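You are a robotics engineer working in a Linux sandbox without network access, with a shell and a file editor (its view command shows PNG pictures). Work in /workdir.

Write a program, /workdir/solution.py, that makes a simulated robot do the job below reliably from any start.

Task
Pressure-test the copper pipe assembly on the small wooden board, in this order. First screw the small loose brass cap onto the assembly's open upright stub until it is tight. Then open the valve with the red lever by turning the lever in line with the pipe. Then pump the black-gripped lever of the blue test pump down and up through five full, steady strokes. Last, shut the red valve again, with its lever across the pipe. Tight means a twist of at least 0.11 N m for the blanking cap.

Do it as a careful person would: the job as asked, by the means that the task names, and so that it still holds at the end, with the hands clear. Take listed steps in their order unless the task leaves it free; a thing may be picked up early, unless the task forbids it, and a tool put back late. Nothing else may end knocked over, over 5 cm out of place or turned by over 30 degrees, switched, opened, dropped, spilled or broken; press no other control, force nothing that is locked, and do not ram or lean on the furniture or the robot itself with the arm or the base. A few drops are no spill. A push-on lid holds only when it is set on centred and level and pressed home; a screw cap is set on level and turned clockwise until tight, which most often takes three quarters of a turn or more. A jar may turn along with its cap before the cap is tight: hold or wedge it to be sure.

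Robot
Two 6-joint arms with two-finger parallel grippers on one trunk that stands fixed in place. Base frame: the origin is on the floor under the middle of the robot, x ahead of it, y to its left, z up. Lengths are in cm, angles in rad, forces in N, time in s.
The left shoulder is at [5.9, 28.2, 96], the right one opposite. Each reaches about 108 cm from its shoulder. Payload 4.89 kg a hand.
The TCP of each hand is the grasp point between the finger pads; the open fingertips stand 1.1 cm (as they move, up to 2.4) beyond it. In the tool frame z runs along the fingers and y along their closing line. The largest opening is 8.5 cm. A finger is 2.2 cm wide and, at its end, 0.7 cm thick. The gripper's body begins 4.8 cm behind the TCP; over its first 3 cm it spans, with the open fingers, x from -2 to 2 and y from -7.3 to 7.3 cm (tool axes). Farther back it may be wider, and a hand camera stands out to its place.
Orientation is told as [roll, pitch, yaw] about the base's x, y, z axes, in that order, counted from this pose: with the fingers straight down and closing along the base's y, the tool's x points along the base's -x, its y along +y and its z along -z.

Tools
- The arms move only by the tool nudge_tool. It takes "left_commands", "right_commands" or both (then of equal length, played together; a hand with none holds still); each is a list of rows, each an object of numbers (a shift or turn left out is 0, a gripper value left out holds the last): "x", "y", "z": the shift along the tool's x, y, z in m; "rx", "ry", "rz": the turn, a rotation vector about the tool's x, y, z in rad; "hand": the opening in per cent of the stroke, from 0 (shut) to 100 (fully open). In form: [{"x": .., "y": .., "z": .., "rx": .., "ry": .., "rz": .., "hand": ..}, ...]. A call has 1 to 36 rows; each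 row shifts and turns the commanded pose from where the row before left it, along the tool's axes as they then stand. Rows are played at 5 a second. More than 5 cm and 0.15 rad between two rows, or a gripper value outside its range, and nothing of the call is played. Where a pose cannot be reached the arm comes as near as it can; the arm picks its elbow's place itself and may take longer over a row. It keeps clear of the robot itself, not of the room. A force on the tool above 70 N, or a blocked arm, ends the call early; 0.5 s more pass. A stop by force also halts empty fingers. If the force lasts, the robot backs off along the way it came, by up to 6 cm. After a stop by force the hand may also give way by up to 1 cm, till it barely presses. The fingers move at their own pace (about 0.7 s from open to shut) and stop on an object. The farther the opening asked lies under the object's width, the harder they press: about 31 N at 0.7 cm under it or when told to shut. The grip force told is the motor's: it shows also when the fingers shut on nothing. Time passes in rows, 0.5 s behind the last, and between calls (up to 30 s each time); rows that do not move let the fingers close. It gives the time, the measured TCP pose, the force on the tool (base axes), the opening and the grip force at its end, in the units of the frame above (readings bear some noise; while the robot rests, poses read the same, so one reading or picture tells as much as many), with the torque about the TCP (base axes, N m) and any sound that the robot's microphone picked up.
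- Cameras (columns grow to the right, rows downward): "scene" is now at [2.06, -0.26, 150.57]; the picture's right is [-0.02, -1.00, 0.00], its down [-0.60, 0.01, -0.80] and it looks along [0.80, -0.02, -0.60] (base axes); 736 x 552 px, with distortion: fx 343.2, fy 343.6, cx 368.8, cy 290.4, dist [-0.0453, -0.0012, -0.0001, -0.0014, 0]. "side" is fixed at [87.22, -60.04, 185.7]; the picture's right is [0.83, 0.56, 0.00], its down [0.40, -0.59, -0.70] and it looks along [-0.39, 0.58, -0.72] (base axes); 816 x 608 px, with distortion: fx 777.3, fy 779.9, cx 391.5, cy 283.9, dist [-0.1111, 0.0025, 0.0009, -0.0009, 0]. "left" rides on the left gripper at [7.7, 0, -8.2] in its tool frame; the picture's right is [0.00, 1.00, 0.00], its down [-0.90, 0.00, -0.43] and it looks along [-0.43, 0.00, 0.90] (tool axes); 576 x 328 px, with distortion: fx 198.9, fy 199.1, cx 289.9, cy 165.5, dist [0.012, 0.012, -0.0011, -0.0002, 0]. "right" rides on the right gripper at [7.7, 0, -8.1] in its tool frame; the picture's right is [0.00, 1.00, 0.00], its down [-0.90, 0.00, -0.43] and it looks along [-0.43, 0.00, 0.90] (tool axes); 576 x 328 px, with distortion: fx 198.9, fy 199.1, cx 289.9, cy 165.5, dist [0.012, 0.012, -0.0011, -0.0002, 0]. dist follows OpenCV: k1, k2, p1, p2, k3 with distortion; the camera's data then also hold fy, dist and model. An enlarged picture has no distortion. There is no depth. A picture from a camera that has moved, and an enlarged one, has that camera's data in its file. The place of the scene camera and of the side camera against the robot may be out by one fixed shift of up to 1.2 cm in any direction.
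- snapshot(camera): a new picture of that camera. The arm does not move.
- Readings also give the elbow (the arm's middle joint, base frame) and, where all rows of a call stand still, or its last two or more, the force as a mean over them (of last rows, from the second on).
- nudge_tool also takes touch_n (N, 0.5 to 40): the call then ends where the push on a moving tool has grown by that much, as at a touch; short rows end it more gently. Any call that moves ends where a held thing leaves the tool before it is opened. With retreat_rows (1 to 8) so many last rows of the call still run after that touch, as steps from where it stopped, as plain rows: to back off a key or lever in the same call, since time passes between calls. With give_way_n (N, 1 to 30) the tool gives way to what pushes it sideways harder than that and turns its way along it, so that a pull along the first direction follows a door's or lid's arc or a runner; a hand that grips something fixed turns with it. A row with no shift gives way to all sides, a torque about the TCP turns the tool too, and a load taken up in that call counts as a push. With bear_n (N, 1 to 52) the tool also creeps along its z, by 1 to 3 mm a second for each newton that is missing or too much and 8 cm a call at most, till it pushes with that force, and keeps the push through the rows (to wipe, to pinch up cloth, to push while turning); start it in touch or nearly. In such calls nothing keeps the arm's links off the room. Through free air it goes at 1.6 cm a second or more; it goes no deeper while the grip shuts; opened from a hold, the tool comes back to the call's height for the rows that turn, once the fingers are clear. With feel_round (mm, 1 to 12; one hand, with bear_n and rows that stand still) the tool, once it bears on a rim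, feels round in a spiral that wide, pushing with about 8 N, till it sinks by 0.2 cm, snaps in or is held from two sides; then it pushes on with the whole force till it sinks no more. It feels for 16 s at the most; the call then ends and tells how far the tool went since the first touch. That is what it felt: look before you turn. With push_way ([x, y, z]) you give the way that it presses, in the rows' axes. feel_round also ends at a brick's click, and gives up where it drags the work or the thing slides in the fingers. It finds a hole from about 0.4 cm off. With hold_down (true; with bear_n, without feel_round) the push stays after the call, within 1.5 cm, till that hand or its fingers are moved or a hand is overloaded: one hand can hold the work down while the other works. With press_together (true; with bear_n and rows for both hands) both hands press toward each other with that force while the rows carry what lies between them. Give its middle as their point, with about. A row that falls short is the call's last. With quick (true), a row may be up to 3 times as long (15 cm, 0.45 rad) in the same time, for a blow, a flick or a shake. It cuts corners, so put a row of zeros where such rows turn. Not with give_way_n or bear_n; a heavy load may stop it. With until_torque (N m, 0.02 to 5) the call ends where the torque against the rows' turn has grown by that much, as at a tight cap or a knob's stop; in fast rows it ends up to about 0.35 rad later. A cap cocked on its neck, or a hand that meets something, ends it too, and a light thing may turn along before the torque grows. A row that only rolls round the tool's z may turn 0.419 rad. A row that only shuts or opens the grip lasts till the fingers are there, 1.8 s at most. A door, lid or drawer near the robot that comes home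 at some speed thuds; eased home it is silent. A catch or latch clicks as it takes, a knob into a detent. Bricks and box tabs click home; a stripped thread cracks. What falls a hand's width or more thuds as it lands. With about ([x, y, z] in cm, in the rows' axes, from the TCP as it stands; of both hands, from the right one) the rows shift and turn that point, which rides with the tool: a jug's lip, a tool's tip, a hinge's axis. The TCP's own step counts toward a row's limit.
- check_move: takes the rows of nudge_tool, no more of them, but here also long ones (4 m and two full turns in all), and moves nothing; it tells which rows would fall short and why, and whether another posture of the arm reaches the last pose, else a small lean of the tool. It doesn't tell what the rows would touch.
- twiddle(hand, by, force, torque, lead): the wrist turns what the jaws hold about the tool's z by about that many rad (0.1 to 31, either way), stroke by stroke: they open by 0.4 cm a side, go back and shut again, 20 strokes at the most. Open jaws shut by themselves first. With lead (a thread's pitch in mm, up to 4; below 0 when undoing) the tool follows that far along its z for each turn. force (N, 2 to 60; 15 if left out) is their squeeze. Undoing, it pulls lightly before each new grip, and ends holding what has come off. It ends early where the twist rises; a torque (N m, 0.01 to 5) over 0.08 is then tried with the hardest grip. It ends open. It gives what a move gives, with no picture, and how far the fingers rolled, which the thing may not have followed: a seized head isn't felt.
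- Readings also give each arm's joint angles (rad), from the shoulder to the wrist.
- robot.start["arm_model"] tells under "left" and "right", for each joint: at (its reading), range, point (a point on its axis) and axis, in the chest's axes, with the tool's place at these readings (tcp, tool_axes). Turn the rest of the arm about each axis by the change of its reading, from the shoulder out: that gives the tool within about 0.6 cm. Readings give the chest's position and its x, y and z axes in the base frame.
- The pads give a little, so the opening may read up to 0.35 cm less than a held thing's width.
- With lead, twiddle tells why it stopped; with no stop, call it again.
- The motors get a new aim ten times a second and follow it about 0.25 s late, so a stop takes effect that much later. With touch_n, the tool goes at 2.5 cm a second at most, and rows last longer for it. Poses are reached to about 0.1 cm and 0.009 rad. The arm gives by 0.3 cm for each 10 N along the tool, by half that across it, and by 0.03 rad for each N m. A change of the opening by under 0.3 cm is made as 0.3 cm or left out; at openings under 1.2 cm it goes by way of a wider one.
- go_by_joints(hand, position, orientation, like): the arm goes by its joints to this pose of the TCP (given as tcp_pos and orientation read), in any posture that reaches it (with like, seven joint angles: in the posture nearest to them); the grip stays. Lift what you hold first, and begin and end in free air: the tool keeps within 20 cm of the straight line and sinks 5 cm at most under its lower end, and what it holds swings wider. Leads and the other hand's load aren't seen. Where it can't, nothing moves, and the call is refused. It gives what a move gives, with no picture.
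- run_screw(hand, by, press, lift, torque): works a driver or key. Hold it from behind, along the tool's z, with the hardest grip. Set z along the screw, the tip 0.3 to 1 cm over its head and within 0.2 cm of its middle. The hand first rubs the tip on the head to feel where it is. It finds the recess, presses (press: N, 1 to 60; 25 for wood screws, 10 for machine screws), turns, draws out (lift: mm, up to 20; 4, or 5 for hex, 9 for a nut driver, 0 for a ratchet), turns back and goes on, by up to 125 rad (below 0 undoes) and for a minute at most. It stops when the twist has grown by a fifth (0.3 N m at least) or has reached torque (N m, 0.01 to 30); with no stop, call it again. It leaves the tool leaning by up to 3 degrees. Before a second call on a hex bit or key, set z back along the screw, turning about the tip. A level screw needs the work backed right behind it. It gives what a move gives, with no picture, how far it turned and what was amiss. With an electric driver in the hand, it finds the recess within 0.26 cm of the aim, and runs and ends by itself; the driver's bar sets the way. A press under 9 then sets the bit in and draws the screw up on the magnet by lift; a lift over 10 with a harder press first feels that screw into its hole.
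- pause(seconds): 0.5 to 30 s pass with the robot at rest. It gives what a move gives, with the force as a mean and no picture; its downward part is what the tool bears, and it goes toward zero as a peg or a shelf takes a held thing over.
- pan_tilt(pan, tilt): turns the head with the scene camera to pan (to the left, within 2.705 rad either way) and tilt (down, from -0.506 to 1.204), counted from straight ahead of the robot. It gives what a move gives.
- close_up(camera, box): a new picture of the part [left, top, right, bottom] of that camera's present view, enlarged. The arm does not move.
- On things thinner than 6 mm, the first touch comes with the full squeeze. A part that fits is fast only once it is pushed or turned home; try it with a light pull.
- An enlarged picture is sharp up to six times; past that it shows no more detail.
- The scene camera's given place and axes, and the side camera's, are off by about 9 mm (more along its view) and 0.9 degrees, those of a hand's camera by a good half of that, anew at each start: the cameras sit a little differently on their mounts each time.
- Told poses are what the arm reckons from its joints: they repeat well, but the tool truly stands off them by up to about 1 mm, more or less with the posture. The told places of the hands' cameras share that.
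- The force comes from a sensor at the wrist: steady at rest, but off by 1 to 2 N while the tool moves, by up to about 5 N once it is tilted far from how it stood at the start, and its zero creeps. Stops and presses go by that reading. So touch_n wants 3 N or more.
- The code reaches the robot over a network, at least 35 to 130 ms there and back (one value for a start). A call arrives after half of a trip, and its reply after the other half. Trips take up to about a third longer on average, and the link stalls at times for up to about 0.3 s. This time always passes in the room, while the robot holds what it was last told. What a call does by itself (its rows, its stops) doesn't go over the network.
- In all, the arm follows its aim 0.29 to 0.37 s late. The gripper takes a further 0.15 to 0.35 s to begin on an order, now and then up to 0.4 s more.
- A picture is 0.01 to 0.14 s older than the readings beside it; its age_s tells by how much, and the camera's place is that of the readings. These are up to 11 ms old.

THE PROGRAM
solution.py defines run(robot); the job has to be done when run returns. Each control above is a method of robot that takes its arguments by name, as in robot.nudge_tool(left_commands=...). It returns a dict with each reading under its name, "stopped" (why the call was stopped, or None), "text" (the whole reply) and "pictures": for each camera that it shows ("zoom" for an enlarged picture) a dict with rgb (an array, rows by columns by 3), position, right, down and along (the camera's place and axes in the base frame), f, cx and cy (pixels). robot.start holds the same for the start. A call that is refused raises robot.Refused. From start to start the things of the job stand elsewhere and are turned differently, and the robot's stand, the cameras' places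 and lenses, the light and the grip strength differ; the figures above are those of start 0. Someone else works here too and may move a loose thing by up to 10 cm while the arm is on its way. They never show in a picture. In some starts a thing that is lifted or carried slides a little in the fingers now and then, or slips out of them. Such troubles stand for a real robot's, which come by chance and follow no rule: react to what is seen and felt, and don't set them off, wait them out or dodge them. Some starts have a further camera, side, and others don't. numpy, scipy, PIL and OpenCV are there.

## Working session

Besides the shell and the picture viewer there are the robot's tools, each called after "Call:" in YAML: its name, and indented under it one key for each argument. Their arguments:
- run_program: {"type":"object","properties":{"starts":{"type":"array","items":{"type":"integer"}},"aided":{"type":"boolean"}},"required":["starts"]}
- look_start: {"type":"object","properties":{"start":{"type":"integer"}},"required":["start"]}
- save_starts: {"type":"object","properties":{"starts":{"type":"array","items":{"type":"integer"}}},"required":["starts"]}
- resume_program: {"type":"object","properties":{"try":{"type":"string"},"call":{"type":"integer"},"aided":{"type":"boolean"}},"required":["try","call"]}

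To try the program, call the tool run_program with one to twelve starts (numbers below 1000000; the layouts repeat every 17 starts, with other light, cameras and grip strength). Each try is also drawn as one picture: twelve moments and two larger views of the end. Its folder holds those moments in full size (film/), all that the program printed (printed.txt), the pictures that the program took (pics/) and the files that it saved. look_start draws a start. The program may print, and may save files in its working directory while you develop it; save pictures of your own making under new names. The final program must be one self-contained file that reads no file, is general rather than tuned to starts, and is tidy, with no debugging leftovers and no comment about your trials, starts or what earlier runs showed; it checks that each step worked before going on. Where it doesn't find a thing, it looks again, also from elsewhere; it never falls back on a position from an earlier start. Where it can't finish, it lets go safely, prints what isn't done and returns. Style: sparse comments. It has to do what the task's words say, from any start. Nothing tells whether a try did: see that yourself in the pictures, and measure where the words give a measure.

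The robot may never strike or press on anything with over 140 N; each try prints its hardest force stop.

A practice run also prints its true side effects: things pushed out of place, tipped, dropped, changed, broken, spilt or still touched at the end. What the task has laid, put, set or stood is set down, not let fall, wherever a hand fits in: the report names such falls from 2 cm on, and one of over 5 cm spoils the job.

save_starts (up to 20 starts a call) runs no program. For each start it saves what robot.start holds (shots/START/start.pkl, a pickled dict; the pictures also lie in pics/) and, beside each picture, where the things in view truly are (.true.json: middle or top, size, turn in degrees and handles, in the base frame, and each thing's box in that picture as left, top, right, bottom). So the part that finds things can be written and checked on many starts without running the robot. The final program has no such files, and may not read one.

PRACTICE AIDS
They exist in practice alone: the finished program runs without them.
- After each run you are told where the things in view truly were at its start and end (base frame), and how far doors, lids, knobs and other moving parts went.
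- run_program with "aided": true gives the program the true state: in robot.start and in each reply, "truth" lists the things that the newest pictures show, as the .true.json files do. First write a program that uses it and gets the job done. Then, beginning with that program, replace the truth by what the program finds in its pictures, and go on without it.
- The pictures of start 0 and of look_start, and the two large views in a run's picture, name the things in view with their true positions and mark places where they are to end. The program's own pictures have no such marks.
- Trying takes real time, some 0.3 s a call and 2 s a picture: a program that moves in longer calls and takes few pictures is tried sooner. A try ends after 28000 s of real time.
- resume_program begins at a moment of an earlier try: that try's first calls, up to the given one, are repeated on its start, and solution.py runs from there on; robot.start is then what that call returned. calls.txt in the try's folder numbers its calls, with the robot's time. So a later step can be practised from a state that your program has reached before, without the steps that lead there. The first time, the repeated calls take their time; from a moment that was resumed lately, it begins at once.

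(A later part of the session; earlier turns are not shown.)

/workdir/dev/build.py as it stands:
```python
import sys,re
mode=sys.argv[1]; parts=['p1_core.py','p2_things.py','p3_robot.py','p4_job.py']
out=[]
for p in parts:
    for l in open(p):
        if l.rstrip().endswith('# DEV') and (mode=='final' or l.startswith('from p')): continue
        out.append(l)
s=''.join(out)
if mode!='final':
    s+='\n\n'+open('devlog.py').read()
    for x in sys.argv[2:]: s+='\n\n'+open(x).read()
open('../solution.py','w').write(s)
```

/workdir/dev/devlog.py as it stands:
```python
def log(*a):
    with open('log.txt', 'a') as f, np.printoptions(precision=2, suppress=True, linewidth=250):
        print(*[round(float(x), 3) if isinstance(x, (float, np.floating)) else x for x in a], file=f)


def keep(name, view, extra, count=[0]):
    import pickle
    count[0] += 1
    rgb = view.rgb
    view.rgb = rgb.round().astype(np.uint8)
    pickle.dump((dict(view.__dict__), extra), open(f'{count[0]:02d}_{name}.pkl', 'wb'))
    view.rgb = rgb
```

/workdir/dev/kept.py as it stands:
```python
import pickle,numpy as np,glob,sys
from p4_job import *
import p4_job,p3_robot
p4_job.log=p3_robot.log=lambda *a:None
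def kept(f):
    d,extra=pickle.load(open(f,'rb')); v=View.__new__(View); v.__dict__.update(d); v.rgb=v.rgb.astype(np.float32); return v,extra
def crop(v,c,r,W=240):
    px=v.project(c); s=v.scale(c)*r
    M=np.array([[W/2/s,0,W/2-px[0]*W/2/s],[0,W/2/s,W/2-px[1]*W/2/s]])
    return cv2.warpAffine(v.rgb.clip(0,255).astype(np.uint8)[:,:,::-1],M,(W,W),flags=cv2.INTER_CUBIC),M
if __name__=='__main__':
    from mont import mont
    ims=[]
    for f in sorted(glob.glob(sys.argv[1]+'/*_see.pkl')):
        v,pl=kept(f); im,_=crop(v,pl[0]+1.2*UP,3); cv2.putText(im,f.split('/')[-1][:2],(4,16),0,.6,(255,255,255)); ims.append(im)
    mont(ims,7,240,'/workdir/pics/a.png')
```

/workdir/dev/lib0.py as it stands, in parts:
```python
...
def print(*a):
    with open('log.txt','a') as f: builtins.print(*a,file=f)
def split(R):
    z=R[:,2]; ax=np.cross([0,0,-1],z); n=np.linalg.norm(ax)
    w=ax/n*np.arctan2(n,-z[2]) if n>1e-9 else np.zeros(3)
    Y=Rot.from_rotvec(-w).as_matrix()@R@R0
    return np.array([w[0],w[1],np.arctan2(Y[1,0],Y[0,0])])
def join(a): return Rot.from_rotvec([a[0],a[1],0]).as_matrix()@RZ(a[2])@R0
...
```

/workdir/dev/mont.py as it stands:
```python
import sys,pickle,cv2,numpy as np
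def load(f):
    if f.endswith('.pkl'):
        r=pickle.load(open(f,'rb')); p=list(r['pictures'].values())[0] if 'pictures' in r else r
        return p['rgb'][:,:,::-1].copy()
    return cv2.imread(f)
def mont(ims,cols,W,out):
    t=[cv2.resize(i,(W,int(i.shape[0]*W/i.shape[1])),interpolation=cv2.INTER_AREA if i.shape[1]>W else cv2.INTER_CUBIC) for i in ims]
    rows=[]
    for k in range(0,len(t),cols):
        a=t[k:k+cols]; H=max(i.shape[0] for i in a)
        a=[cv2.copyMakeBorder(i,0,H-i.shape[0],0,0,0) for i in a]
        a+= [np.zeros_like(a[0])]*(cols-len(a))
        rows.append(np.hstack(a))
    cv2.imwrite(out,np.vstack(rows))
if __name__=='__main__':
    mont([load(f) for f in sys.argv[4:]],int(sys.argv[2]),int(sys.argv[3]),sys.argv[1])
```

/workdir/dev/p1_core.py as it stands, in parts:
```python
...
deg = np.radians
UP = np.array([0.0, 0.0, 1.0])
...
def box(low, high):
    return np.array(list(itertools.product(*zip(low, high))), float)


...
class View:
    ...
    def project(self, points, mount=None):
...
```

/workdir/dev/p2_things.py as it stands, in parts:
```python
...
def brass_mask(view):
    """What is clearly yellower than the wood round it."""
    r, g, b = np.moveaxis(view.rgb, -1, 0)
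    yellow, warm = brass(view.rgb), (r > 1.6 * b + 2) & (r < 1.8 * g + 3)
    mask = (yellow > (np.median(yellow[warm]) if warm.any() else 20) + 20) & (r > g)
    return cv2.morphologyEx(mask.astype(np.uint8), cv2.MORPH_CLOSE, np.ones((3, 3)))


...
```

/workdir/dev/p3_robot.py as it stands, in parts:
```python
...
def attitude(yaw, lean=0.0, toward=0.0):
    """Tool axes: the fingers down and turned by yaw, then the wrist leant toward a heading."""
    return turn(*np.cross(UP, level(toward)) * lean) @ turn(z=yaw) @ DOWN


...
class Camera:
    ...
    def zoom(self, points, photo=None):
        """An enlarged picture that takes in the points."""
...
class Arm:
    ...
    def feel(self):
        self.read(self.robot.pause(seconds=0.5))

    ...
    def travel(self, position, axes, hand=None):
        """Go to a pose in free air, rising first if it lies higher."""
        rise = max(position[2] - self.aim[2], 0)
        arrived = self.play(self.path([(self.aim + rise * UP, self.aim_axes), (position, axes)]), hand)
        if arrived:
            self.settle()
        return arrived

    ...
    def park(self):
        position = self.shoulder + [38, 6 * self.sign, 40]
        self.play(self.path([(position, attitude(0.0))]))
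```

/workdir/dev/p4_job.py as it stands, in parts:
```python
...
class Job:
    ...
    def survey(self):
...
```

Call:
run_program:
  starts: [18,19,20,21,22,23]

```text
start 18: the program ran to its end; ended at 632 s after 393 calls; force stops 0; side effects: none; picture: runs/018_start18/film.png
truly, at the start (base frame, cm): test manifold middle [79.0, 6.5, 95.5], turned -90.0 degrees; test line valve middle [76.7, -2.0, 98.1], turned to 0.0 degrees (shut 0.0, open 90.0); test pump lever middle [76.3, -35.0, 121.9], turned to -0.0 degrees (shut 0.0, open 30.0); pipe bender lever middle [70.6, 38.1, 96.7], turned to 0.0 degrees (shut 0.0, open 130.0); release valve middle [75.0, 5.6, 98.1], turned to 0.0 degrees (shut 0.0, open 90.0); blanking cap middle [66.0, 5.0, 91.2], turned 180.0 degrees
truly, at the end (base frame, cm): test manifold middle [79.0, 6.5, 95.5], turned -90.0 degrees; test line valve middle [76.7, -2.0, 98.1], turned to 0.0 degrees (shut 0.0, open 90.0); test pump lever middle [76.3, -35.0, 121.9], turned to -0.0 degrees (shut 0.0, open 30.0)
truly, parts that move: test line valve turns from 0 (shut) to 90 (open) degrees: 0 at the start, 0 to 0 on the way, 0 at the end; test pump lever turns from 0 (shut) to 30 (open) degrees: -0 at the start, -0 to -0 on the way, -0 at the end; pipe bender lever turns from 0 (shut) to 130 (open) degrees: 0 at the start, 0 to 0 on the way, 0 at the end; release valve turns from 0 (shut) to 90 (open) degrees: 0 at the start, 0 to 0 on the way, 0 at the end; spanners drawer slides from 0 (shut) to 360 (open) mm: 0 at the start, 0 to 0 on the way, 0 at the end; last length of the copper pipe turns from 0 (shut) to 45 (open) degrees: -0 at the start, -0 to -0 on the way, -0 at the end
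capped

start 19: the program ran to its end; ended at 501 s after 307 calls; force stops 0; side effects: none; picture: runs/018_start19/film.png
truly, at the start (base frame, cm): test manifold middle [74.0, 6.5, 95.5], turned -90.0 degrees; test line valve middle [71.7, -2.0, 98.1], turned to 0.0 degrees (shut 0.0, open 90.0); test pump lever middle [71.3, -35.0, 121.9], turned to -0.0 degrees (shut 0.0, open 30.0); pipe bender lever middle [65.6, 38.1, 96.7], turned to 0.0 degrees (shut 0.0, open 130.0); release valve middle [70.0, 5.6, 98.1], turned to 0.0 degrees (shut 0.0, open 90.0); blanking cap middle [61.0, 5.0, 91.2], turned 180.0 degrees
truly, at the end (base frame, cm): test manifold middle [74.0, 6.5, 95.5], turned -90.0 degrees; test line valve middle [71.7, -2.0, 98.1], turned to 0.0 degrees (shut 0.0, open 90.0); test pump lever middle [71.3, -35.0, 121.9], turned to -0.0 degrees (shut 0.0, open 30.0)
truly, parts that move: test line valve turns from 0 (shut) to 90 (open) degrees: 0 at the start, 0 to 0 on the way, 0 at the end; test pump lever turns from 0 (shut) to 30 (open) degrees: -0 at the start, -0 to -0 on the way, -0 at the end; pipe bender lever turns from 0 (shut) to 130 (open) degrees: 0 at the start, 0 to 0 on the way, 0 at the end; release valve turns from 0 (shut) to 90 (open) degrees: 0 at the start, 0 to 0 on the way, 0 at the end; spanners drawer slides from 0 (shut) to 360 (open) mm: 0 at the start, 0 to 0 on the way, 0 at the end; last length of the copper pipe turns from 0 (shut) to 45 (open) degrees: -0 at the start, -0 to -0 on the way, -0 at the end
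capped

start 20: the program ran to its end; ended at 430 s after 268 calls; force stops 0; side effects: none; picture: runs/018_start20/film.png
truly, at the start (base frame, cm): test manifold middle [79.0, 6.5, 95.5], turned -90.0 degrees; test line valve middle [76.7, -2.0, 98.1], turned to 0.0 degrees (shut 0.0, open 90.0); test pump lever middle [76.3, -35.0, 121.9], turned to -0.0 degrees (shut 0.0, open 30.0); pipe bender lever middle [70.6, 38.1, 96.7], turned to 0.0 degrees (shut 0.0, open 130.0); release valve middle [75.0, 5.6, 98.1], turned to 0.0 degrees (shut 0.0, open 90.0); blanking cap middle [66.0, 5.0, 91.2], turned 180.0 degrees
truly, at the end (base frame, cm): test manifold middle [79.0, 6.5, 95.5], turned -90.0 degrees; test line valve middle [76.7, -2.0, 98.1], turned to 0.0 degrees (shut 0.0, open 90.0); test pump lever middle [76.3, -35.0, 121.9], turned to -0.0 degrees (shut 0.0, open 30.0)
truly, parts that move: test line valve turns from 0 (shut) to 90 (open) degrees: 0 at the start, 0 to 0 on the way, 0 at the end; test pump lever turns from 0 (shut) to 30 (open) degrees: -0 at the start, -0 to -0 on the way, -0 at the end; pipe bender lever turns from 0 (shut) to 130 (open) degrees: 0 at the start, 0 to 0 on the way, -0 at the end; release valve turns from 0 (shut) to 90 (open) degrees: 0 at the start, 0 to 0 on the way, 0 at the end; spanners drawer slides from 0 (shut) to 360 (open) mm: 0 at the start, 0 to 0 on the way, 0 at the end; last length of the copper pipe turns from 0 (shut) to 45 (open) degrees: -0 at the start, -0 to -0 on the way, -0 at the end; third length of the copper pipe turns from 0 (shut) to 45 (open) degrees: 0 at the start, 0 to 0 on the way, 0 at the end; second length of the copper pipe turns from 0 (shut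) to 45 (open) degrees: -0 at the start, -0 to -0 on the way, -0 at the end
FAILED there is no room for the hand at the cap [1]

start 21: the program ran to its end; ended at 131 s after 90 calls; force stops 0; side effects: test cap tipped; picture: runs/018_start21/film.png
truly, at the start (base frame, cm): test manifold middle [79.0, 16.5, 95.5], turned -90.0 degrees; test line valve middle [76.7, 8.0, 98.1], turned to 0.0 degrees (shut 0.0, open 90.0); test pump lever middle [76.3, -25.0, 121.9], turned to -0.0 degrees (shut 0.0, open 30.0)
truly, at the end (base frame, cm): test manifold middle [79.0, 16.5, 95.5], turned -90.0 degrees; test line valve middle [76.7, 8.0, 98.1], turned to 0.0 degrees (shut 0.0, open 90.0); test pump lever middle [76.3, -25.0, 121.9], turned to -0.0 degrees (shut 0.0, open 30.0)
truly, parts that move: test line valve turns from 0 (shut) to 90 (open) degrees: 0 at the start, 0 to 0 on the way, 0 at the end; test pump lever turns from 0 (shut) to 30 (open) degrees: -0 at the start, -0 to -0 on the way, -0 at the end; release valve turns from 0 (shut) to 90 (open) degrees: 0 at the start, 0 to 0 on the way, 0 at the end; pipe bender lever turns from 0 (shut) to 130 (open) degrees: 0 at the start, 0 to 0.9 on the way, 0.9 at the end; spanners drawer slides from 0 (shut) to 360 (open) mm: 0 at the start, 0 to 0 on the way, 0 at the end; last length of the copper pipe turns from 0 (shut) to 45 (open) degrees: -0 at the start, -0 to -0 on the way, -0 at the end; third length of the copper pipe turns from 0 (shut) to 45 (open) degrees: -0 at the start, -0 to -0 on the way, -0 at the end; second length of the copper pipe turns from 0 (shut) to 45 (open) degrees: -0 at the start, -0 to -0 on the way, -0 at the end
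FAILED there is no room for the hand at the cap [2]

start 22: the program ran to its end; ended at 373 s after 229 calls; force stops 0; side effects: none; picture: runs/018_start22/film.png
truly, at the start (base frame, cm): test manifold middle [74.0, 11.5, 95.5], turned -90.0 degrees; test line valve middle [71.7, 3.0, 98.1], turned to 0.0 degrees (shut 0.0, open 90.0); test pump lever middle [71.3, -30.0, 121.9], turned to -0.0 degrees (shut 0.0, open 30.0)
truly, at the end (base frame, cm): test manifold middle [74.0, 11.5, 95.5], turned -90.0 degrees; test line valve middle [71.7, 3.0, 98.1], turned to 0.0 degrees (shut 0.0, open 90.0); test pump lever middle [71.3, -30.0, 121.9], turned to -0.0 degrees (shut 0.0, open 30.0)
truly, parts that move: test line valve turns from 0 (shut) to 90 (open) degrees: 0 at the start, 0 to 0 on the way, 0 at the end; test pump lever turns from 0 (shut) to 30 (open) degrees: -0 at the start, -0 to -0 on the way, -0 at the end; release valve turns from 0 (shut) to 90 (open) degrees: 0 at the start, 0 to 0 on the way, 0 at the end; pipe bender lever turns from 0 (shut) to 130 (open) degrees: 0 at the start, 0 to 0 on the way, 0 at the end; spanners drawer slides from 0 (shut) to 360 (open) mm: 0 at the start, 0 to 0 on the way, 0 at the end; last length of the copper pipe turns from 0 (shut) to 45 (open) degrees: -0 at the start, -0 to -0 on the way, -0 at the end
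capped

start 23: the program ran to its end; ended at 558 s after 327 calls; force stops 0; side effects: none; picture: runs/018_start23/film.png
truly, at the start (base frame, cm): test manifold middle [74.0, 11.5, 95.5], turned -90.0 degrees; test line valve middle [71.7, 3.0, 98.1], turned to 0.0 degrees (shut 0.0, open 90.0); test pump lever middle [71.3, -30.0, 121.9], turned to -0.0 degrees (shut 0.0, open 30.0)
truly, at the end (base frame, cm): test manifold middle [74.0, 11.5, 95.5], turned -90.0 degrees; test line valve middle [71.7, 3.0, 98.1], turned to 0.0 degrees (shut 0.0, open 90.0); test pump lever middle [71.3, -30.0, 121.9], turned to -0.0 degrees (shut 0.0, open 30.0)
truly, parts that move: test line valve turns from 0 (shut) to 90 (open) degrees: 0 at the start, 0 to 0 on the way, 0 at the end; test pump lever turns from 0 (shut) to 30 (open) degrees: -0 at the start, -0 to -0 on the way, -0 at the end; release valve turns from 0 (shut) to 90 (open) degrees: 0 at the start, 0 to 0 on the way, 0 at the end; pipe bender lever turns from 0 (shut) to 130 (open) degrees: 0 at the start, 0 to 0 on the way, 0 at the end; spanners drawer slides from 0 (shut) to 360 (open) mm: 0 at the start, 0 to 0 on the way, 0 at the end; last length of the copper pipe turns from 0 (shut) to 45 (open) degrees: -0 at the start, -0 to -0 on the way, -0 at the end
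capped
```

```bash
cd /workdir/dev; cat > summ.py <<'E'
import sys,re,glob,numpy as np
def vec(s): return np.array(s.split(),float)
for d in sys.argv[1:]:
    print('==',d); A=None; last=None; out=[]
    for l in open(d+'/log.txt'):
        V=re.findall(r'\[([-\d. e+]+)\]',l)
        if l.startswith('assembly'): A=vec(V[0])[:3]
        elif l.startswith('see'):
            w=l.split(); p=vec(V[0])-A; a=vec(V[1]); k='U' if a[2]>.5 else 'I' if a[2]<-.5 else 'L%d'%np.degrees(np.arctan2(a[1],a[0]))
            if last is not None and np.linalg.norm(p-last[0])<.4 and k[0]==last[1][0] and float(w[2])>.5: out.append('ok'); last=None; continue
            out.append('%s%s(%.1f,%.1f,%.1f)%s'%('head:' if w[1]=='scene' else '',k,*p,'' if float(w[2])>.65 else ' s=%s'%w[2])); last=(p,k)
        elif l.startswith('STAGED'): out.append('\n DROP%s'%vec(V[0])[:2].round(1)); last=None
        elif 'left the tool' in l: out.append('SLIP%s'%(vec(V[0])-A).round())
        elif l.startswith('held'): out.append('held %s%s'%(l.split()[1],vec(V[0])))
        elif l.startswith('touch'): out.append(l.strip())
        elif l.startswith('twist'): out.append('T'+l.split()[1])
        elif l.startswith('seated'): out.append('seated '+l.split()[1])
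        elif l.startswith('lever'): out.append('V%.1f'%float(l.split()[2]))
        elif 'crack' in l: out.append('CRACK')
        elif 'stopped' in l and float(l.split('w ')[1].split()[0])>4: out.append('BUMP%s'%(vec(V[0])-A).round(1))
        elif 'reach' in l: out.append('REACH')
    print(' '.join(out))
E
python summ.py ../runs/018_*
```

```text
== ../runs/018_start18
U(-14.0,7.0,1.2) ok 
 DROP[-0.8 -0.4] L-46(-5.2,23.5,3.2) ok L178(-13.9,7.0,1.4) ok U(-14.0,6.8,1.2) ok 
 DROP[-1.9 -0. ] head:L28(-21.6,19.2,1.4) ok L28(-21.6,19.3,1.5) L158(-14.0,6.8,1.4) ok U(-14.1,7.0,1.2) ok 
 DROP[-1.7 -0.2] I(-12.3,20.4,1.3) ok I(-13.9,6.9,1.2) ok L24(-14.6,7.4,1.4) ok L78(-13.9,7.0,1.4) ok L158(-13.9,7.0,1.4) ok U(-14.0,6.8,1.2) ok 
 DROP[-3.8  0.3] L-94(-3.9,18.8,3.2) ok L-141(-13.9,7.0,1.4) ok L157(-13.8,6.9,1.4) ok U(-14.0,6.9,1.2) ok held 0.657[0.12 0.08 1.3 ] touch True [-0.09  0.02  0.3 ] T-0.08 T0.27 T0.61 seated 0.918
== ../runs/018_start19
U(-13.9,7.0,1.2) ok 
 DROP[-4.4 -0. ] U(-3.8,21.1,3.0) ok U(-13.8,7.0,1.2) ok 
 DROP[-1.5  0.7] L-79(-4.1,18.9,3.2) ok L-122(-13.7,6.9,1.4) ok L157(-13.9,7.1,1.4) ok U(-13.8,6.9,1.2) ok 
 DROP[-3.5  0.4] U(-3.0,21.2,3.0) ok U(-13.7,6.9,1.2) ok 
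 DROP[-2.9 -0.2] L-80(-2.9,20.1,3.2) ok L-121(-13.9,7.2,1.4) ok L157(-13.9,7.1,1.4) ok U(-13.9,7.0,1.2) ok held 0.735[ 0.13 -0.15  1.38] touch True [-0.13 -0.07 -0.09] T-0.09 T0.17 T0.42 seated 0.843
== ../runs/018_start20
U(-13.9,7.0,1.2) ok 
 DROP[-1.5 -0. ] L-9(-7.3,22.1,1.4) ok L-119(-13.9,7.0,1.4) ok L158(-13.8,7.0,1.4) ok U(-14.1,6.9,1.2) ok 
 DROP[-1.2  0.2] I(-10.1,28.3,1.2) ok I(-13.9,7.1,1.2) ok L22(-14.1,6.1,1.4) ok L78(-14.0,7.1,1.4) ok L158(-13.9,7.0,1.4) ok U(-14.1,6.8,1.2) ok 
 DROP[-0.4  0.3] U(-0.6,21.3,12.2) L-4(5.1,21.9,3.2) s=0.371 L-117(8.2,20.9,1.4) s=0.336 head:U(-0.7,21.1,12.1) I(1.8,24.2,1.2) s=0.515
== ../runs/018_start21
U(-13.9,7.0,1.2) ok 
 DROP[-1.1  0.2] head:U(-20.3,27.8,1.2) ok U(-20.1,27.8,1.2) BUMP[-20.   27.8   6.6] ok U(-20.1,27.8,1.2) 
 DROP[-1.4 -0.4] L126(-2.9,17.1,3.2)
== ../runs/018_start22
U(-14.0,7.0,1.2) ok SLIP[-13.   8.  16.] 
 DROP[-0.6  0.7] U(-14.0,7.1,1.2) ok 
 DROP[-1.4 -0. ] L2(-10.4,20.6,1.4) ok L161(-13.9,7.3,1.4) ok U(-14.1,7.0,1.2) ok 
 DROP[-1.4  0.3] U(-4.2,22.2,3.0) ok U(-13.8,7.2,1.2) ok 
 DROP[-1.2  0.1] U(-11.3,11.1,1.2) ok U(-13.7,7.1,1.2) ok held 0.649[-0.3  -0.07  1.97] touch True [-0.04 -0.04  0.03] T-0.17 T-0.01 T0.56 seated 0.744
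== ../runs/018_start23
U(-13.9,7.0,1.2) ok 
 DROP[-1.2 -0. ] I(-15.9,21.0,1.2) s=0.627 ok I(-13.9,7.0,1.2) ok L26(-14.5,7.3,1.4) ok L-116(-13.9,7.0,1.4) ok L160(-13.8,6.9,1.4) ok U(-13.9,6.9,1.2) ok 
 DROP[-1.   0.2] L24(-9.2,16.7,1.4) ok L161(-13.8,6.9,1.4) ok U(-14.0,6.9,1.2) ok 
 DROP[-1.2  0.1] L40(-8.1,17.4,1.4) ok L160(-13.7,6.9,1.4) ok U(-14.0,6.9,1.2) ok 
 DROP[-0.6  0.3] U(-0.6,21.2,12.2) ok held 0.707[0.12 0.07 1.27] touch True [0.03 0.02 0.02] T-0.08 T0.25 T0.45 seated 0.889
```

```bash
cd /workdir/dev; cat > stage6.py <<'E'
def run(robot):
    job = Job(robot); arm = job.fitter
    job.survey(); job.pumper.park()
    robot.pan_tilt(pan=0, tilt=0.1)
    for k, yaw in enumerate((0, 90, 180)):
        arm.travel(np.array([52, 2, 140.]), attitude(deg(yaw - 20 * (yaw == 180))), hand=55); arm.feel()
        for r in (5, 14):
            c = arm.position - (r - 4) * arm.axes[:, 2]
            keep('hand', job.head.zoom(c + box((-1, -r, -r), (1, r, r))), (arm.position, arm.axes))
E
python build.py dev stage6.py
```

```text
(no output)
```

Call:
run_program:
  starts: [5]

```text
start 5: the program ran to its end; ended at 43 s after 48 calls; force stops 0; side effects: none; picture: runs/019_start5/film.png
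truly, at the start (base frame, cm): test manifold middle [74.0, 11.5, 95.5], turned -90.0 degrees; test line valve middle [71.7, 3.0, 98.1], turned to 0.0 degrees (shut 0.0, open 90.0); test pump lever middle [71.3, -30.0, 121.9], turned to -0.0 degrees (shut 0.0, open 30.0)
truly, at the end (base frame, cm): test manifold middle [74.0, 11.5, 95.5], turned -90.0 degrees; test line valve middle [71.7, 3.0, 98.1], turned to 0.0 degrees (shut 0.0, open 90.0); test pump lever middle [71.3, -30.0, 121.9], turned to -0.0 degrees (shut 0.0, open 30.0); release valve middle [70.0, 10.6, 98.1], turned to 0.0 degrees (shut 0.0, open 90.0); pipe bender lever middle [65.6, 43.1, 96.7], turned to 0.0 degrees (shut 0.0, open 130.0); spanner middle [103.0, 10.0, 148.4], turned -70.0 degrees; parts bin middle [104.0, 40.0, 151.7], turned -90.0 degrees; blanking cap middle [61.0, 10.0, 91.2], turned 180.0 degrees
truly, parts that move: test line valve turns from 0 (shut) to 90 (open) degrees: 0 at the start, 0 to 0 on the way, 0 at the end; test pump lever turns from 0 (shut) to 30 (open) degrees: -0 at the start, -0 to -0 on the way, -0 at the end; release valve turns from 0 (shut) to 90 (open) degrees: 0 at the start, 0 to 0 on the way, 0 at the end; pipe bender lever turns from 0 (shut) to 130 (open) degrees: 0 at the start, 0 to 0 on the way, 0 at the end; spanners drawer slides from 0 (shut) to 360 (open) mm: 0 at the start, 0 to 0 on the way, 0 at the end
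```

```bash
cd /workdir/dev; python - <<'E'
from kept import *
from mont import mont
ims=[]
for i,f in enumerate(sorted(glob.glob('../runs/019_start5/*_hand.pkl'))[:4]):
    v,(p,A)=kept(f); r=(5,14)[i%2]
    c=p-(r-4)*A[:,2]; im,M=crop(v,c,r*1.3,800)
    u=A[:,1] if i<2 else A[:,0]; st=1 if r==5 else 2
    for a in range(-16,17,st):
        for b in range(-26,5,st):
            q=v.project(p+a*u+b*A[:,2])@M[:,:2].T+M[:,2]
            cv2.circle(im,tuple(q.round().astype(int)),3 if a==0 or b==0 else 2,(0,0,255) if a==0 or b==0 else (0,255,0),-1)
    ims.append(cv2.convertScaleAbs(im,alpha=1.6))
mont(ims,2,800,'/workdir/pics/a.png')
E
```

```text
(no output)
```

View /workdir/pics/a.png

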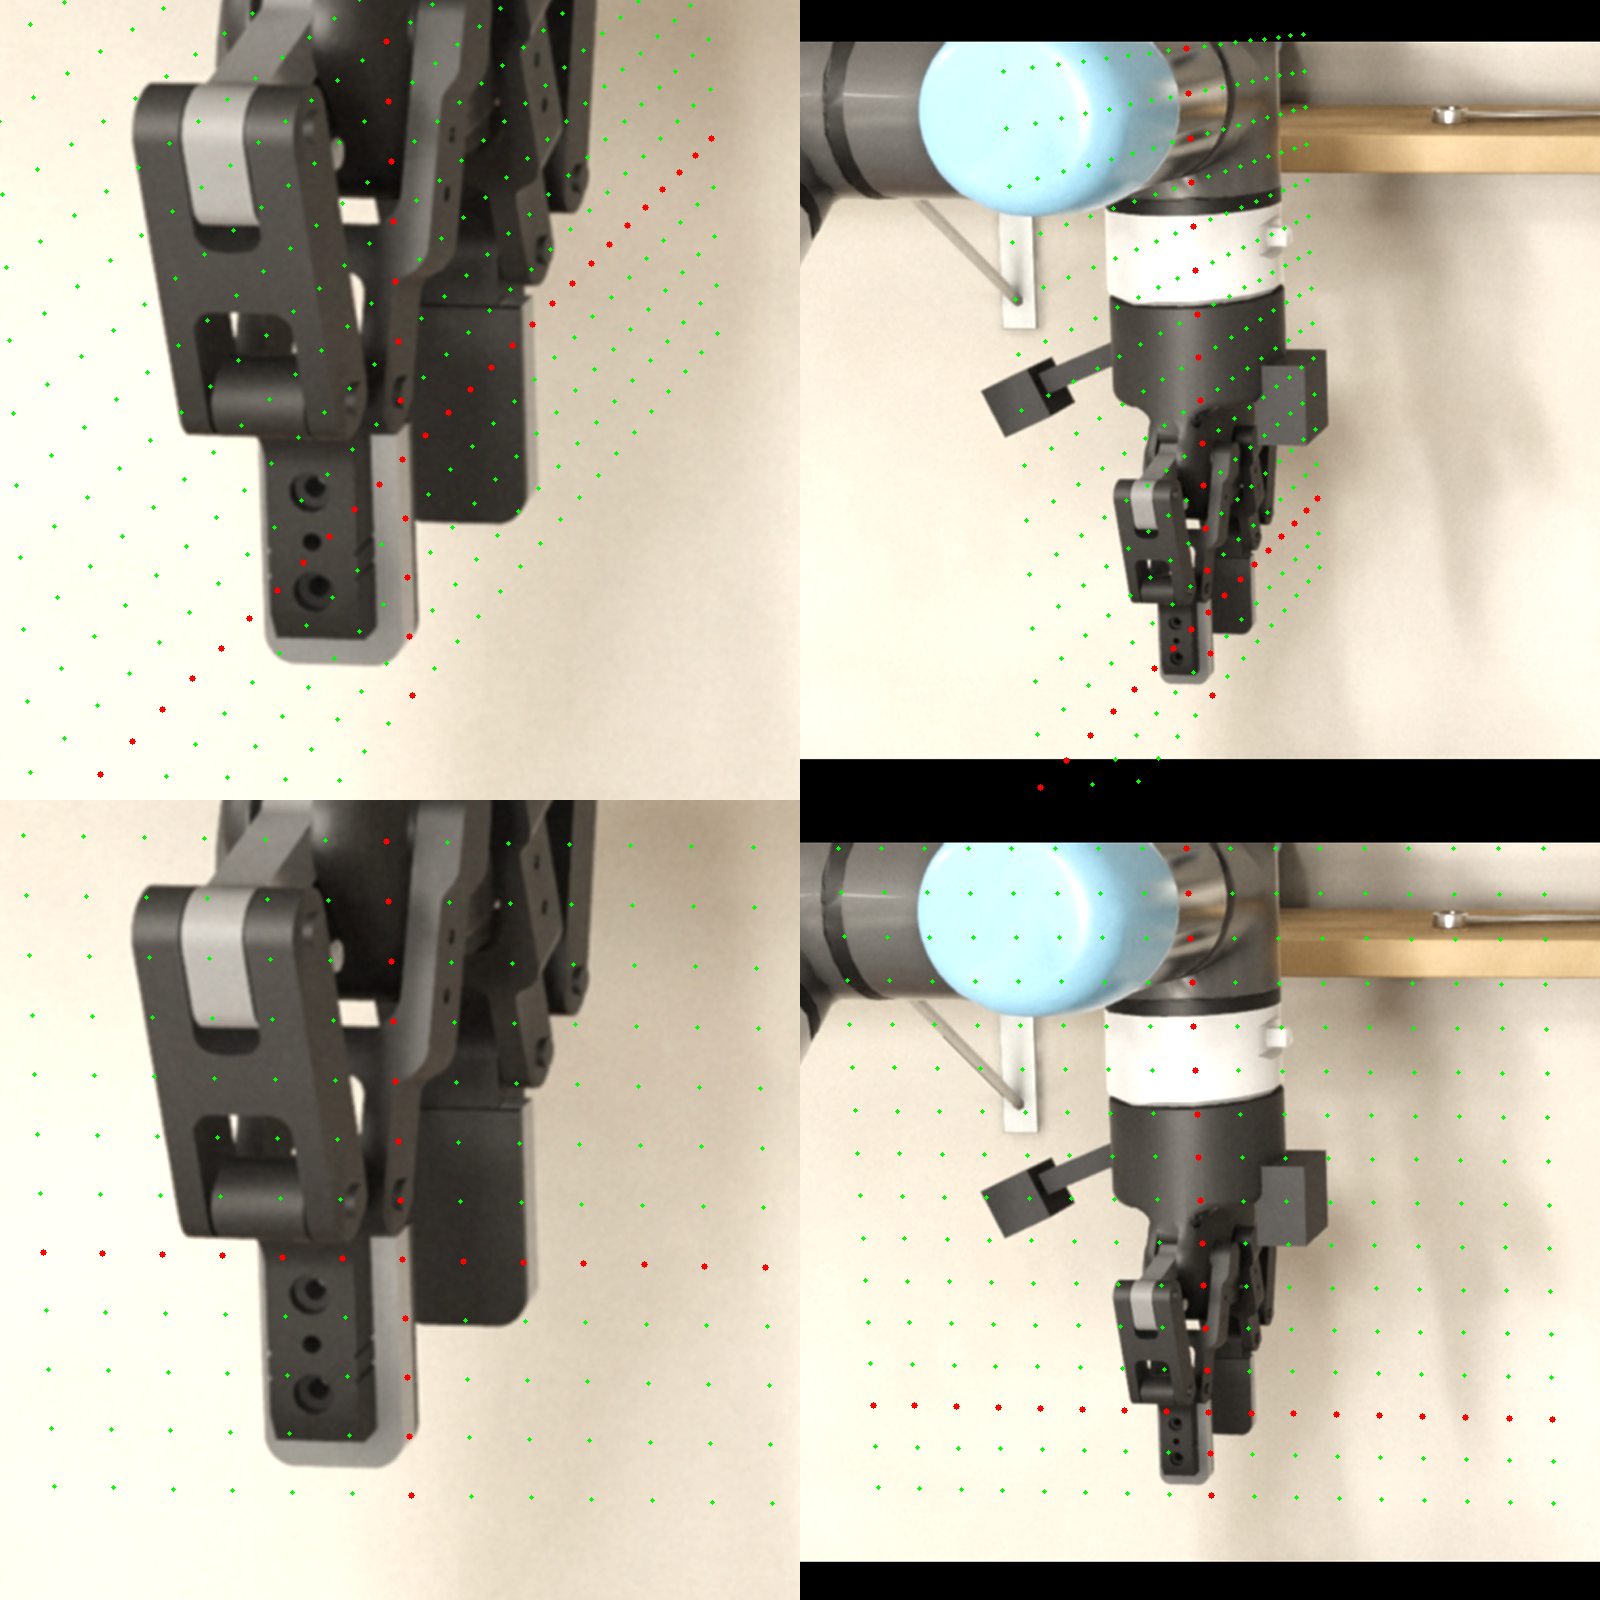

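```bash
cd /workdir/dev; python - <<'E'
from kept import *
from mont import mont
ims=[]
for f in sorted(glob.glob('../runs/018_start20/*_see.pkl'))[-5:]+sorted(glob.glob('../runs/018_start23/*_see.pkl'))[-2:]+sorted(glob.glob('../runs/018_start21/*_see.pkl'))[-1:]:
    v,pl=kept(f); print([p.round(1) for p in pl]); im=v.rgb.astype(np.uint8)[:,:,::-1].copy()
    c,_=cv2.findContours(brass_mask(v),cv2.RETR_LIST,cv2.CHAIN_APPROX_NONE); cv2.drawContours(im,c,-1,(0,255,0),1)
    cv2.circle(im,tuple(v.project(pl[0]+1.2*UP).round().astype(int)),4,(0,0,255),-1)
    ims.append(im)
mont(ims,4,480,'/workdir/pics/a.png')
E
tail -22 ../runs/018_start20/log.txt | cut -c1-120
```

```text
[array([88.7, 18.9, 89.9]), array([ 80.6,  19.2, 100.9])]
[array([86.6, 20.3, 89.9]), array([85.6, 20.2, 91.7]), array([ 80.4,  19.5, 100.9])]
[array([88.8, 18.8, 89.9]), array([ 80.6,  19.2, 100.9])]
[array([98. , 23.5, 89.9]), array([ 81. ,  19.1, 100.9])]
[array([81.6, 22.9, 89.9]), array([81.2, 22.4, 91.7])]
[array([83.4, 24. , 90.1]), array([82.1, 24. , 91.9]), array([ 75.2,  24.3, 101.1])]
[array([81.4, 25.1, 90.1]), array([80.4, 25. , 91.9]), array([ 75.2,  24.6, 101.1])]
[array([78. , 24.5, 90.1]), array([77.2, 24.7, 91.9])]
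399.2 left [ 75.37  19.34 114.53] [ 0.   -0.17 -0.13] F [ 0.5 -0.5 -1.2] T [0.08 0.04 0.02] w 8.51   []
400.3 left [ 75.38  19.33 114.53] [ 0.   -0.17 -0.13] F [ 0.2 -0.5 -1.5] T [0.08 0.   0.02] w 8.51   []
see left 0.9 [ 79.33  19.08 102.15] [0. 0. 1.] 59.757
403.9 left [ 79.28  18.99 109.26] [ 0.    0.   -0.01] F [-1.  -0.3 -1.1] T [ 0.03 -0.13  0.  ] w 4.72   []
405.0 left [ 79.27  18.97 109.34] [ 0.   -0.   -0.01] F [-1.2 -0.9 -0.7] T [ 0.11 -0.16 -0.01] w 4.72   []
406.0 left [ 79.27  18.97 109.34] [ 0.   -0.   -0.01] F [-1.  -0.8 -0.6] T [ 0.1  -0.14 -0.01] w 4.72   []
407.1 left [ 79.27  18.97 109.34] [ 0.   -0.   -0.01] F [-1.  -0.6 -0.5] T [ 0.07 -0.13  0.  ] w 4.72   []
see left 0.371 [85.04 19.68 93.15] [ 1.   -0.07  0.  ] 86.203
409.4 left [ 79.27  18.97 109.34] [ 0.   -0.   -0.01] F [-1.  -1.1 -0.7] T [ 0.14 -0.14  0.  ] w 4.72   []
410.5 left [ 79.34  18.96 114.34] [ 0.   -0.   -0.01] F [-0.5 -0.3 -1. ] T [ 0.04 -0.06  0.  ] w 4.72   []
411.5 left [ 79.33  18.96 114.37] [ 0.   -0.   -0.01] F [-0.3 -0.3 -0.8] T [ 0.04 -0.04  0.01] w 4.72   []
412.9 left [ 75.3   19.43 114.51] [-0.   -0.17 -0.12] F [ 0.1 -0.7 -0.8] T [ 0.1  -0.01  0.03] w 8.51   []
413.9 left [ 75.29  19.42 114.52] [-0.   -0.17 -0.12] F [ 0.  -0.5 -0.3] T [ 0.07 -0.01  0.02] w 8.51   []
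see left 0.336 [88.1  18.7  91.36] [-0.46 -0.89  0.  ] -27.493
see scene 0.879 [ 79.22  18.93 102.1 ] [0. 0. 1.] 59.73
417.8 left [ 76.63  19.2  123.03] [-0.   -0.17 -0.12] F [-0.4 -0.3 -1.9] T [ 0.02 -0.09  0.01] w 8.51   []
418.9 left [ 76.64  19.2  123.01] [-0.   -0.17 -0.12] F [-0.5 -0.6 -1.2] T [ 0.07 -0.07  0.02] w 8.51   []
422.5 left [ 75.73  20.49 122.84] [-0.18 -0.    1.44] F [-0.3 -1.4 -1.2] T [ 0.19 -0.07  0.02] w 8.51   []
423.6 left [ 75.73  20.48 122.84] [-0.18 -0.    1.44] F [-0.3 -1.2 -1.1] T [ 0.18 -0.07  0.02] w 8.51   []
see left 0.515 [81.7  21.98 91.13] [ 0.  0. -1.] 60.119
428.2 left [ 43.97  34.2  136.05] [-0. -0. -0.] F [-0.3 -0.2 -0.2] T [ 0.04 -0.03  0.01] w 8.51   []
430.2 right [ 43.86 -34.2  135.95] [0. 0. 0.] F [-0.3  0.   0.2] T [ 0.   -0.07  0.  ] w 8.51   []
```

View /workdir/pics/a.png

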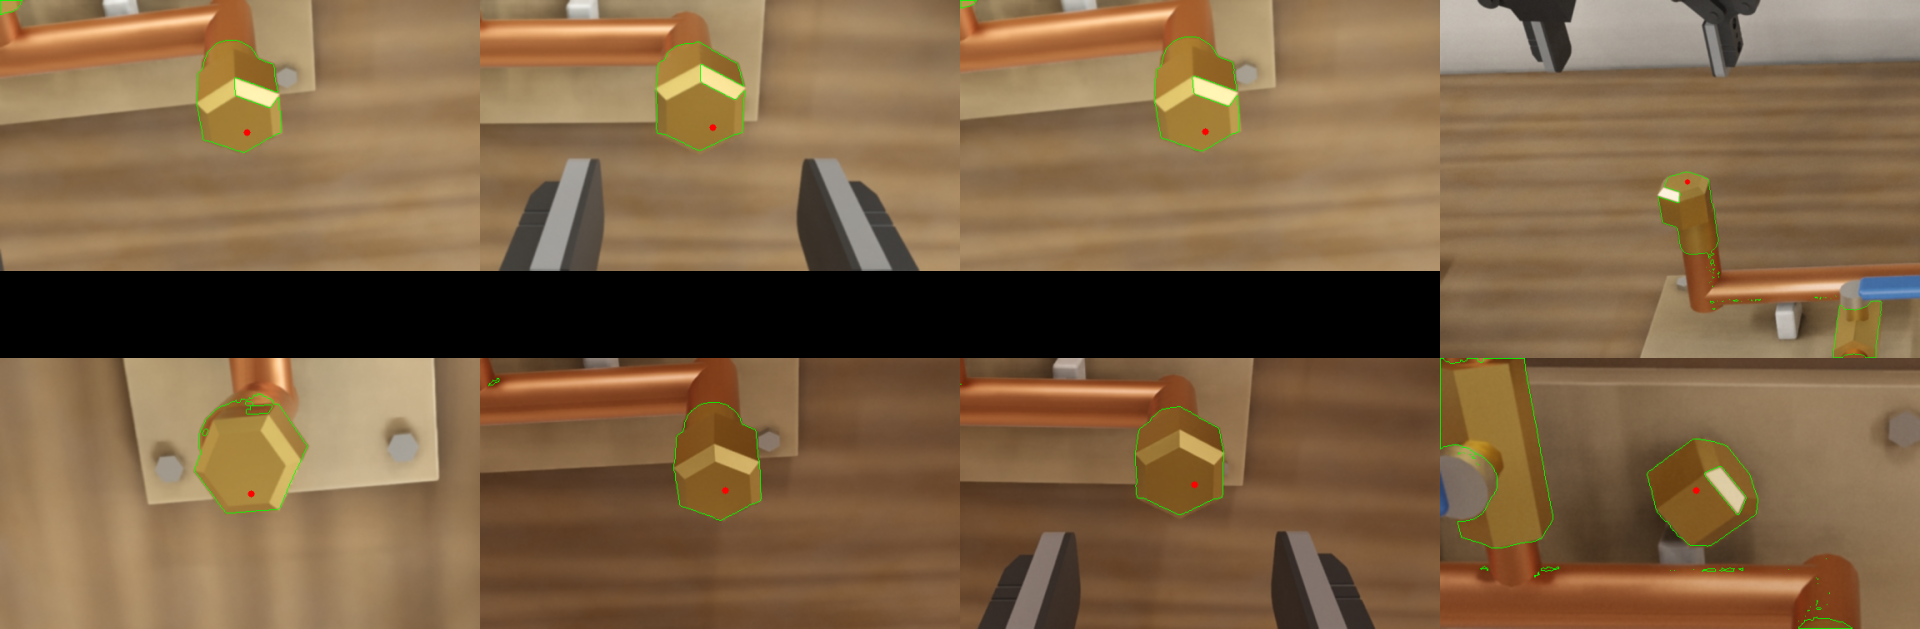

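```bash
cd /workdir/dev; ls -la; cat build.py; wc -l p*.py
```

```text
total 188
drwxr-xr-x 2 agent agent  4096 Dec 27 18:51 .
drwxr-xr-x 7 agent agent  4096 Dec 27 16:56 ..
-rw-r--r-- 1 agent agent   417 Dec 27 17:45 build.py
-rw-r--r-- 1 agent agent  2896 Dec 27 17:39 calib.pkl
-rw-r--r-- 1 agent agent   868 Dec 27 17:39 calib.py
-rw-r--r-- 1 agent agent  9412 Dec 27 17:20 collect.py
-rw-r--r-- 1 agent agent   662 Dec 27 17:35 data.py
-rw-r--r-- 1 agent agent   459 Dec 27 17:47 devlog.py
-rw-r--r-- 1 agent agent   724 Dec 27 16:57 geo.py
-rw-r--r-- 1 agent agent   786 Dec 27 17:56 kept.py
-rw-r--r-- 1 agent agent  2713 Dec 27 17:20 lib0.py
-rw-r--r-- 1 agent agent   794 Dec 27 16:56 mont.py
-rw-r--r-- 1 agent agent  8878 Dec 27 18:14 p1_core.py
-rw-r--r-- 1 agent agent  6678 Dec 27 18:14 p2_things.py
-rw-r--r-- 1 agent agent  6998 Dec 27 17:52 p3_robot.py
-rw-r--r-- 1 agent agent 28843 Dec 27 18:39 p4_job.py
-rw-r--r-- 1 agent agent  1557 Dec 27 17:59 stage.py
-rw-r--r-- 1 agent agent  1159 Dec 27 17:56 stage2.py
-rw-r--r-- 1 agent agent   695 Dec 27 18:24 stage3.py
-rw-r--r-- 1 agent agent  1082 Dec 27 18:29 stage4.py
-rw-r--r-- 1 agent agent   981 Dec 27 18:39 stage5.py
-rw-r--r-- 1 agent agent   457 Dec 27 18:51 stage6.py
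-rw-r--r-- 1 agent agent  1490 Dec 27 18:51 summ.py
-rw-r--r-- 1 agent agent  1183 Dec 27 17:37 t1.py
-rw-r--r-- 1 agent agent   791 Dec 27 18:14 t10.py
-rw-r--r-- 1 agent agent  1668 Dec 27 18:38 t11.py
-rw-r--r-- 1 agent agent  1317 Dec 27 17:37 t2.py
-rw-r--r-- 1 agent agent  1029 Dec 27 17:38 t3.py
-rw-r--r-- 1 agent agent  1345 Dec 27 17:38 t4.py
-rw-r--r-- 1 agent agent  1073 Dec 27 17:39 t5.py
-rw-r--r-- 1 agent agent   375 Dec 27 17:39 t6.py
-rw-r--r-- 1 agent agent   901 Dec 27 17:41 t7.py
-rw-r--r-- 1 agent agent  2044 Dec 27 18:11 t8.py
-rw-r--r-- 1 agent agent  1283 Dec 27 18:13 t9.py
import sys,re
mode=sys.argv[1]; parts=['p1_core.py','p2_things.py','p3_robot.py','p4_job.py']
out=[]
for p in parts:
    for l in open(p):
        if l.rstrip().endswith('# DEV') and (mode=='final' or l.startswith('from p')): continue
        out.append(l)
s=''.join(out)
if mode!='final':
    s+='\n\n'+open('devlog.py').read()
    for x in sys.argv[2:]: s+='\n\n'+open(x).read()
open('../solution.py','w').write(s)
  206 p1_core.py
  144 p2_things.py
  162 p3_robot.py
  586 p4_job.py
 1098 total
```

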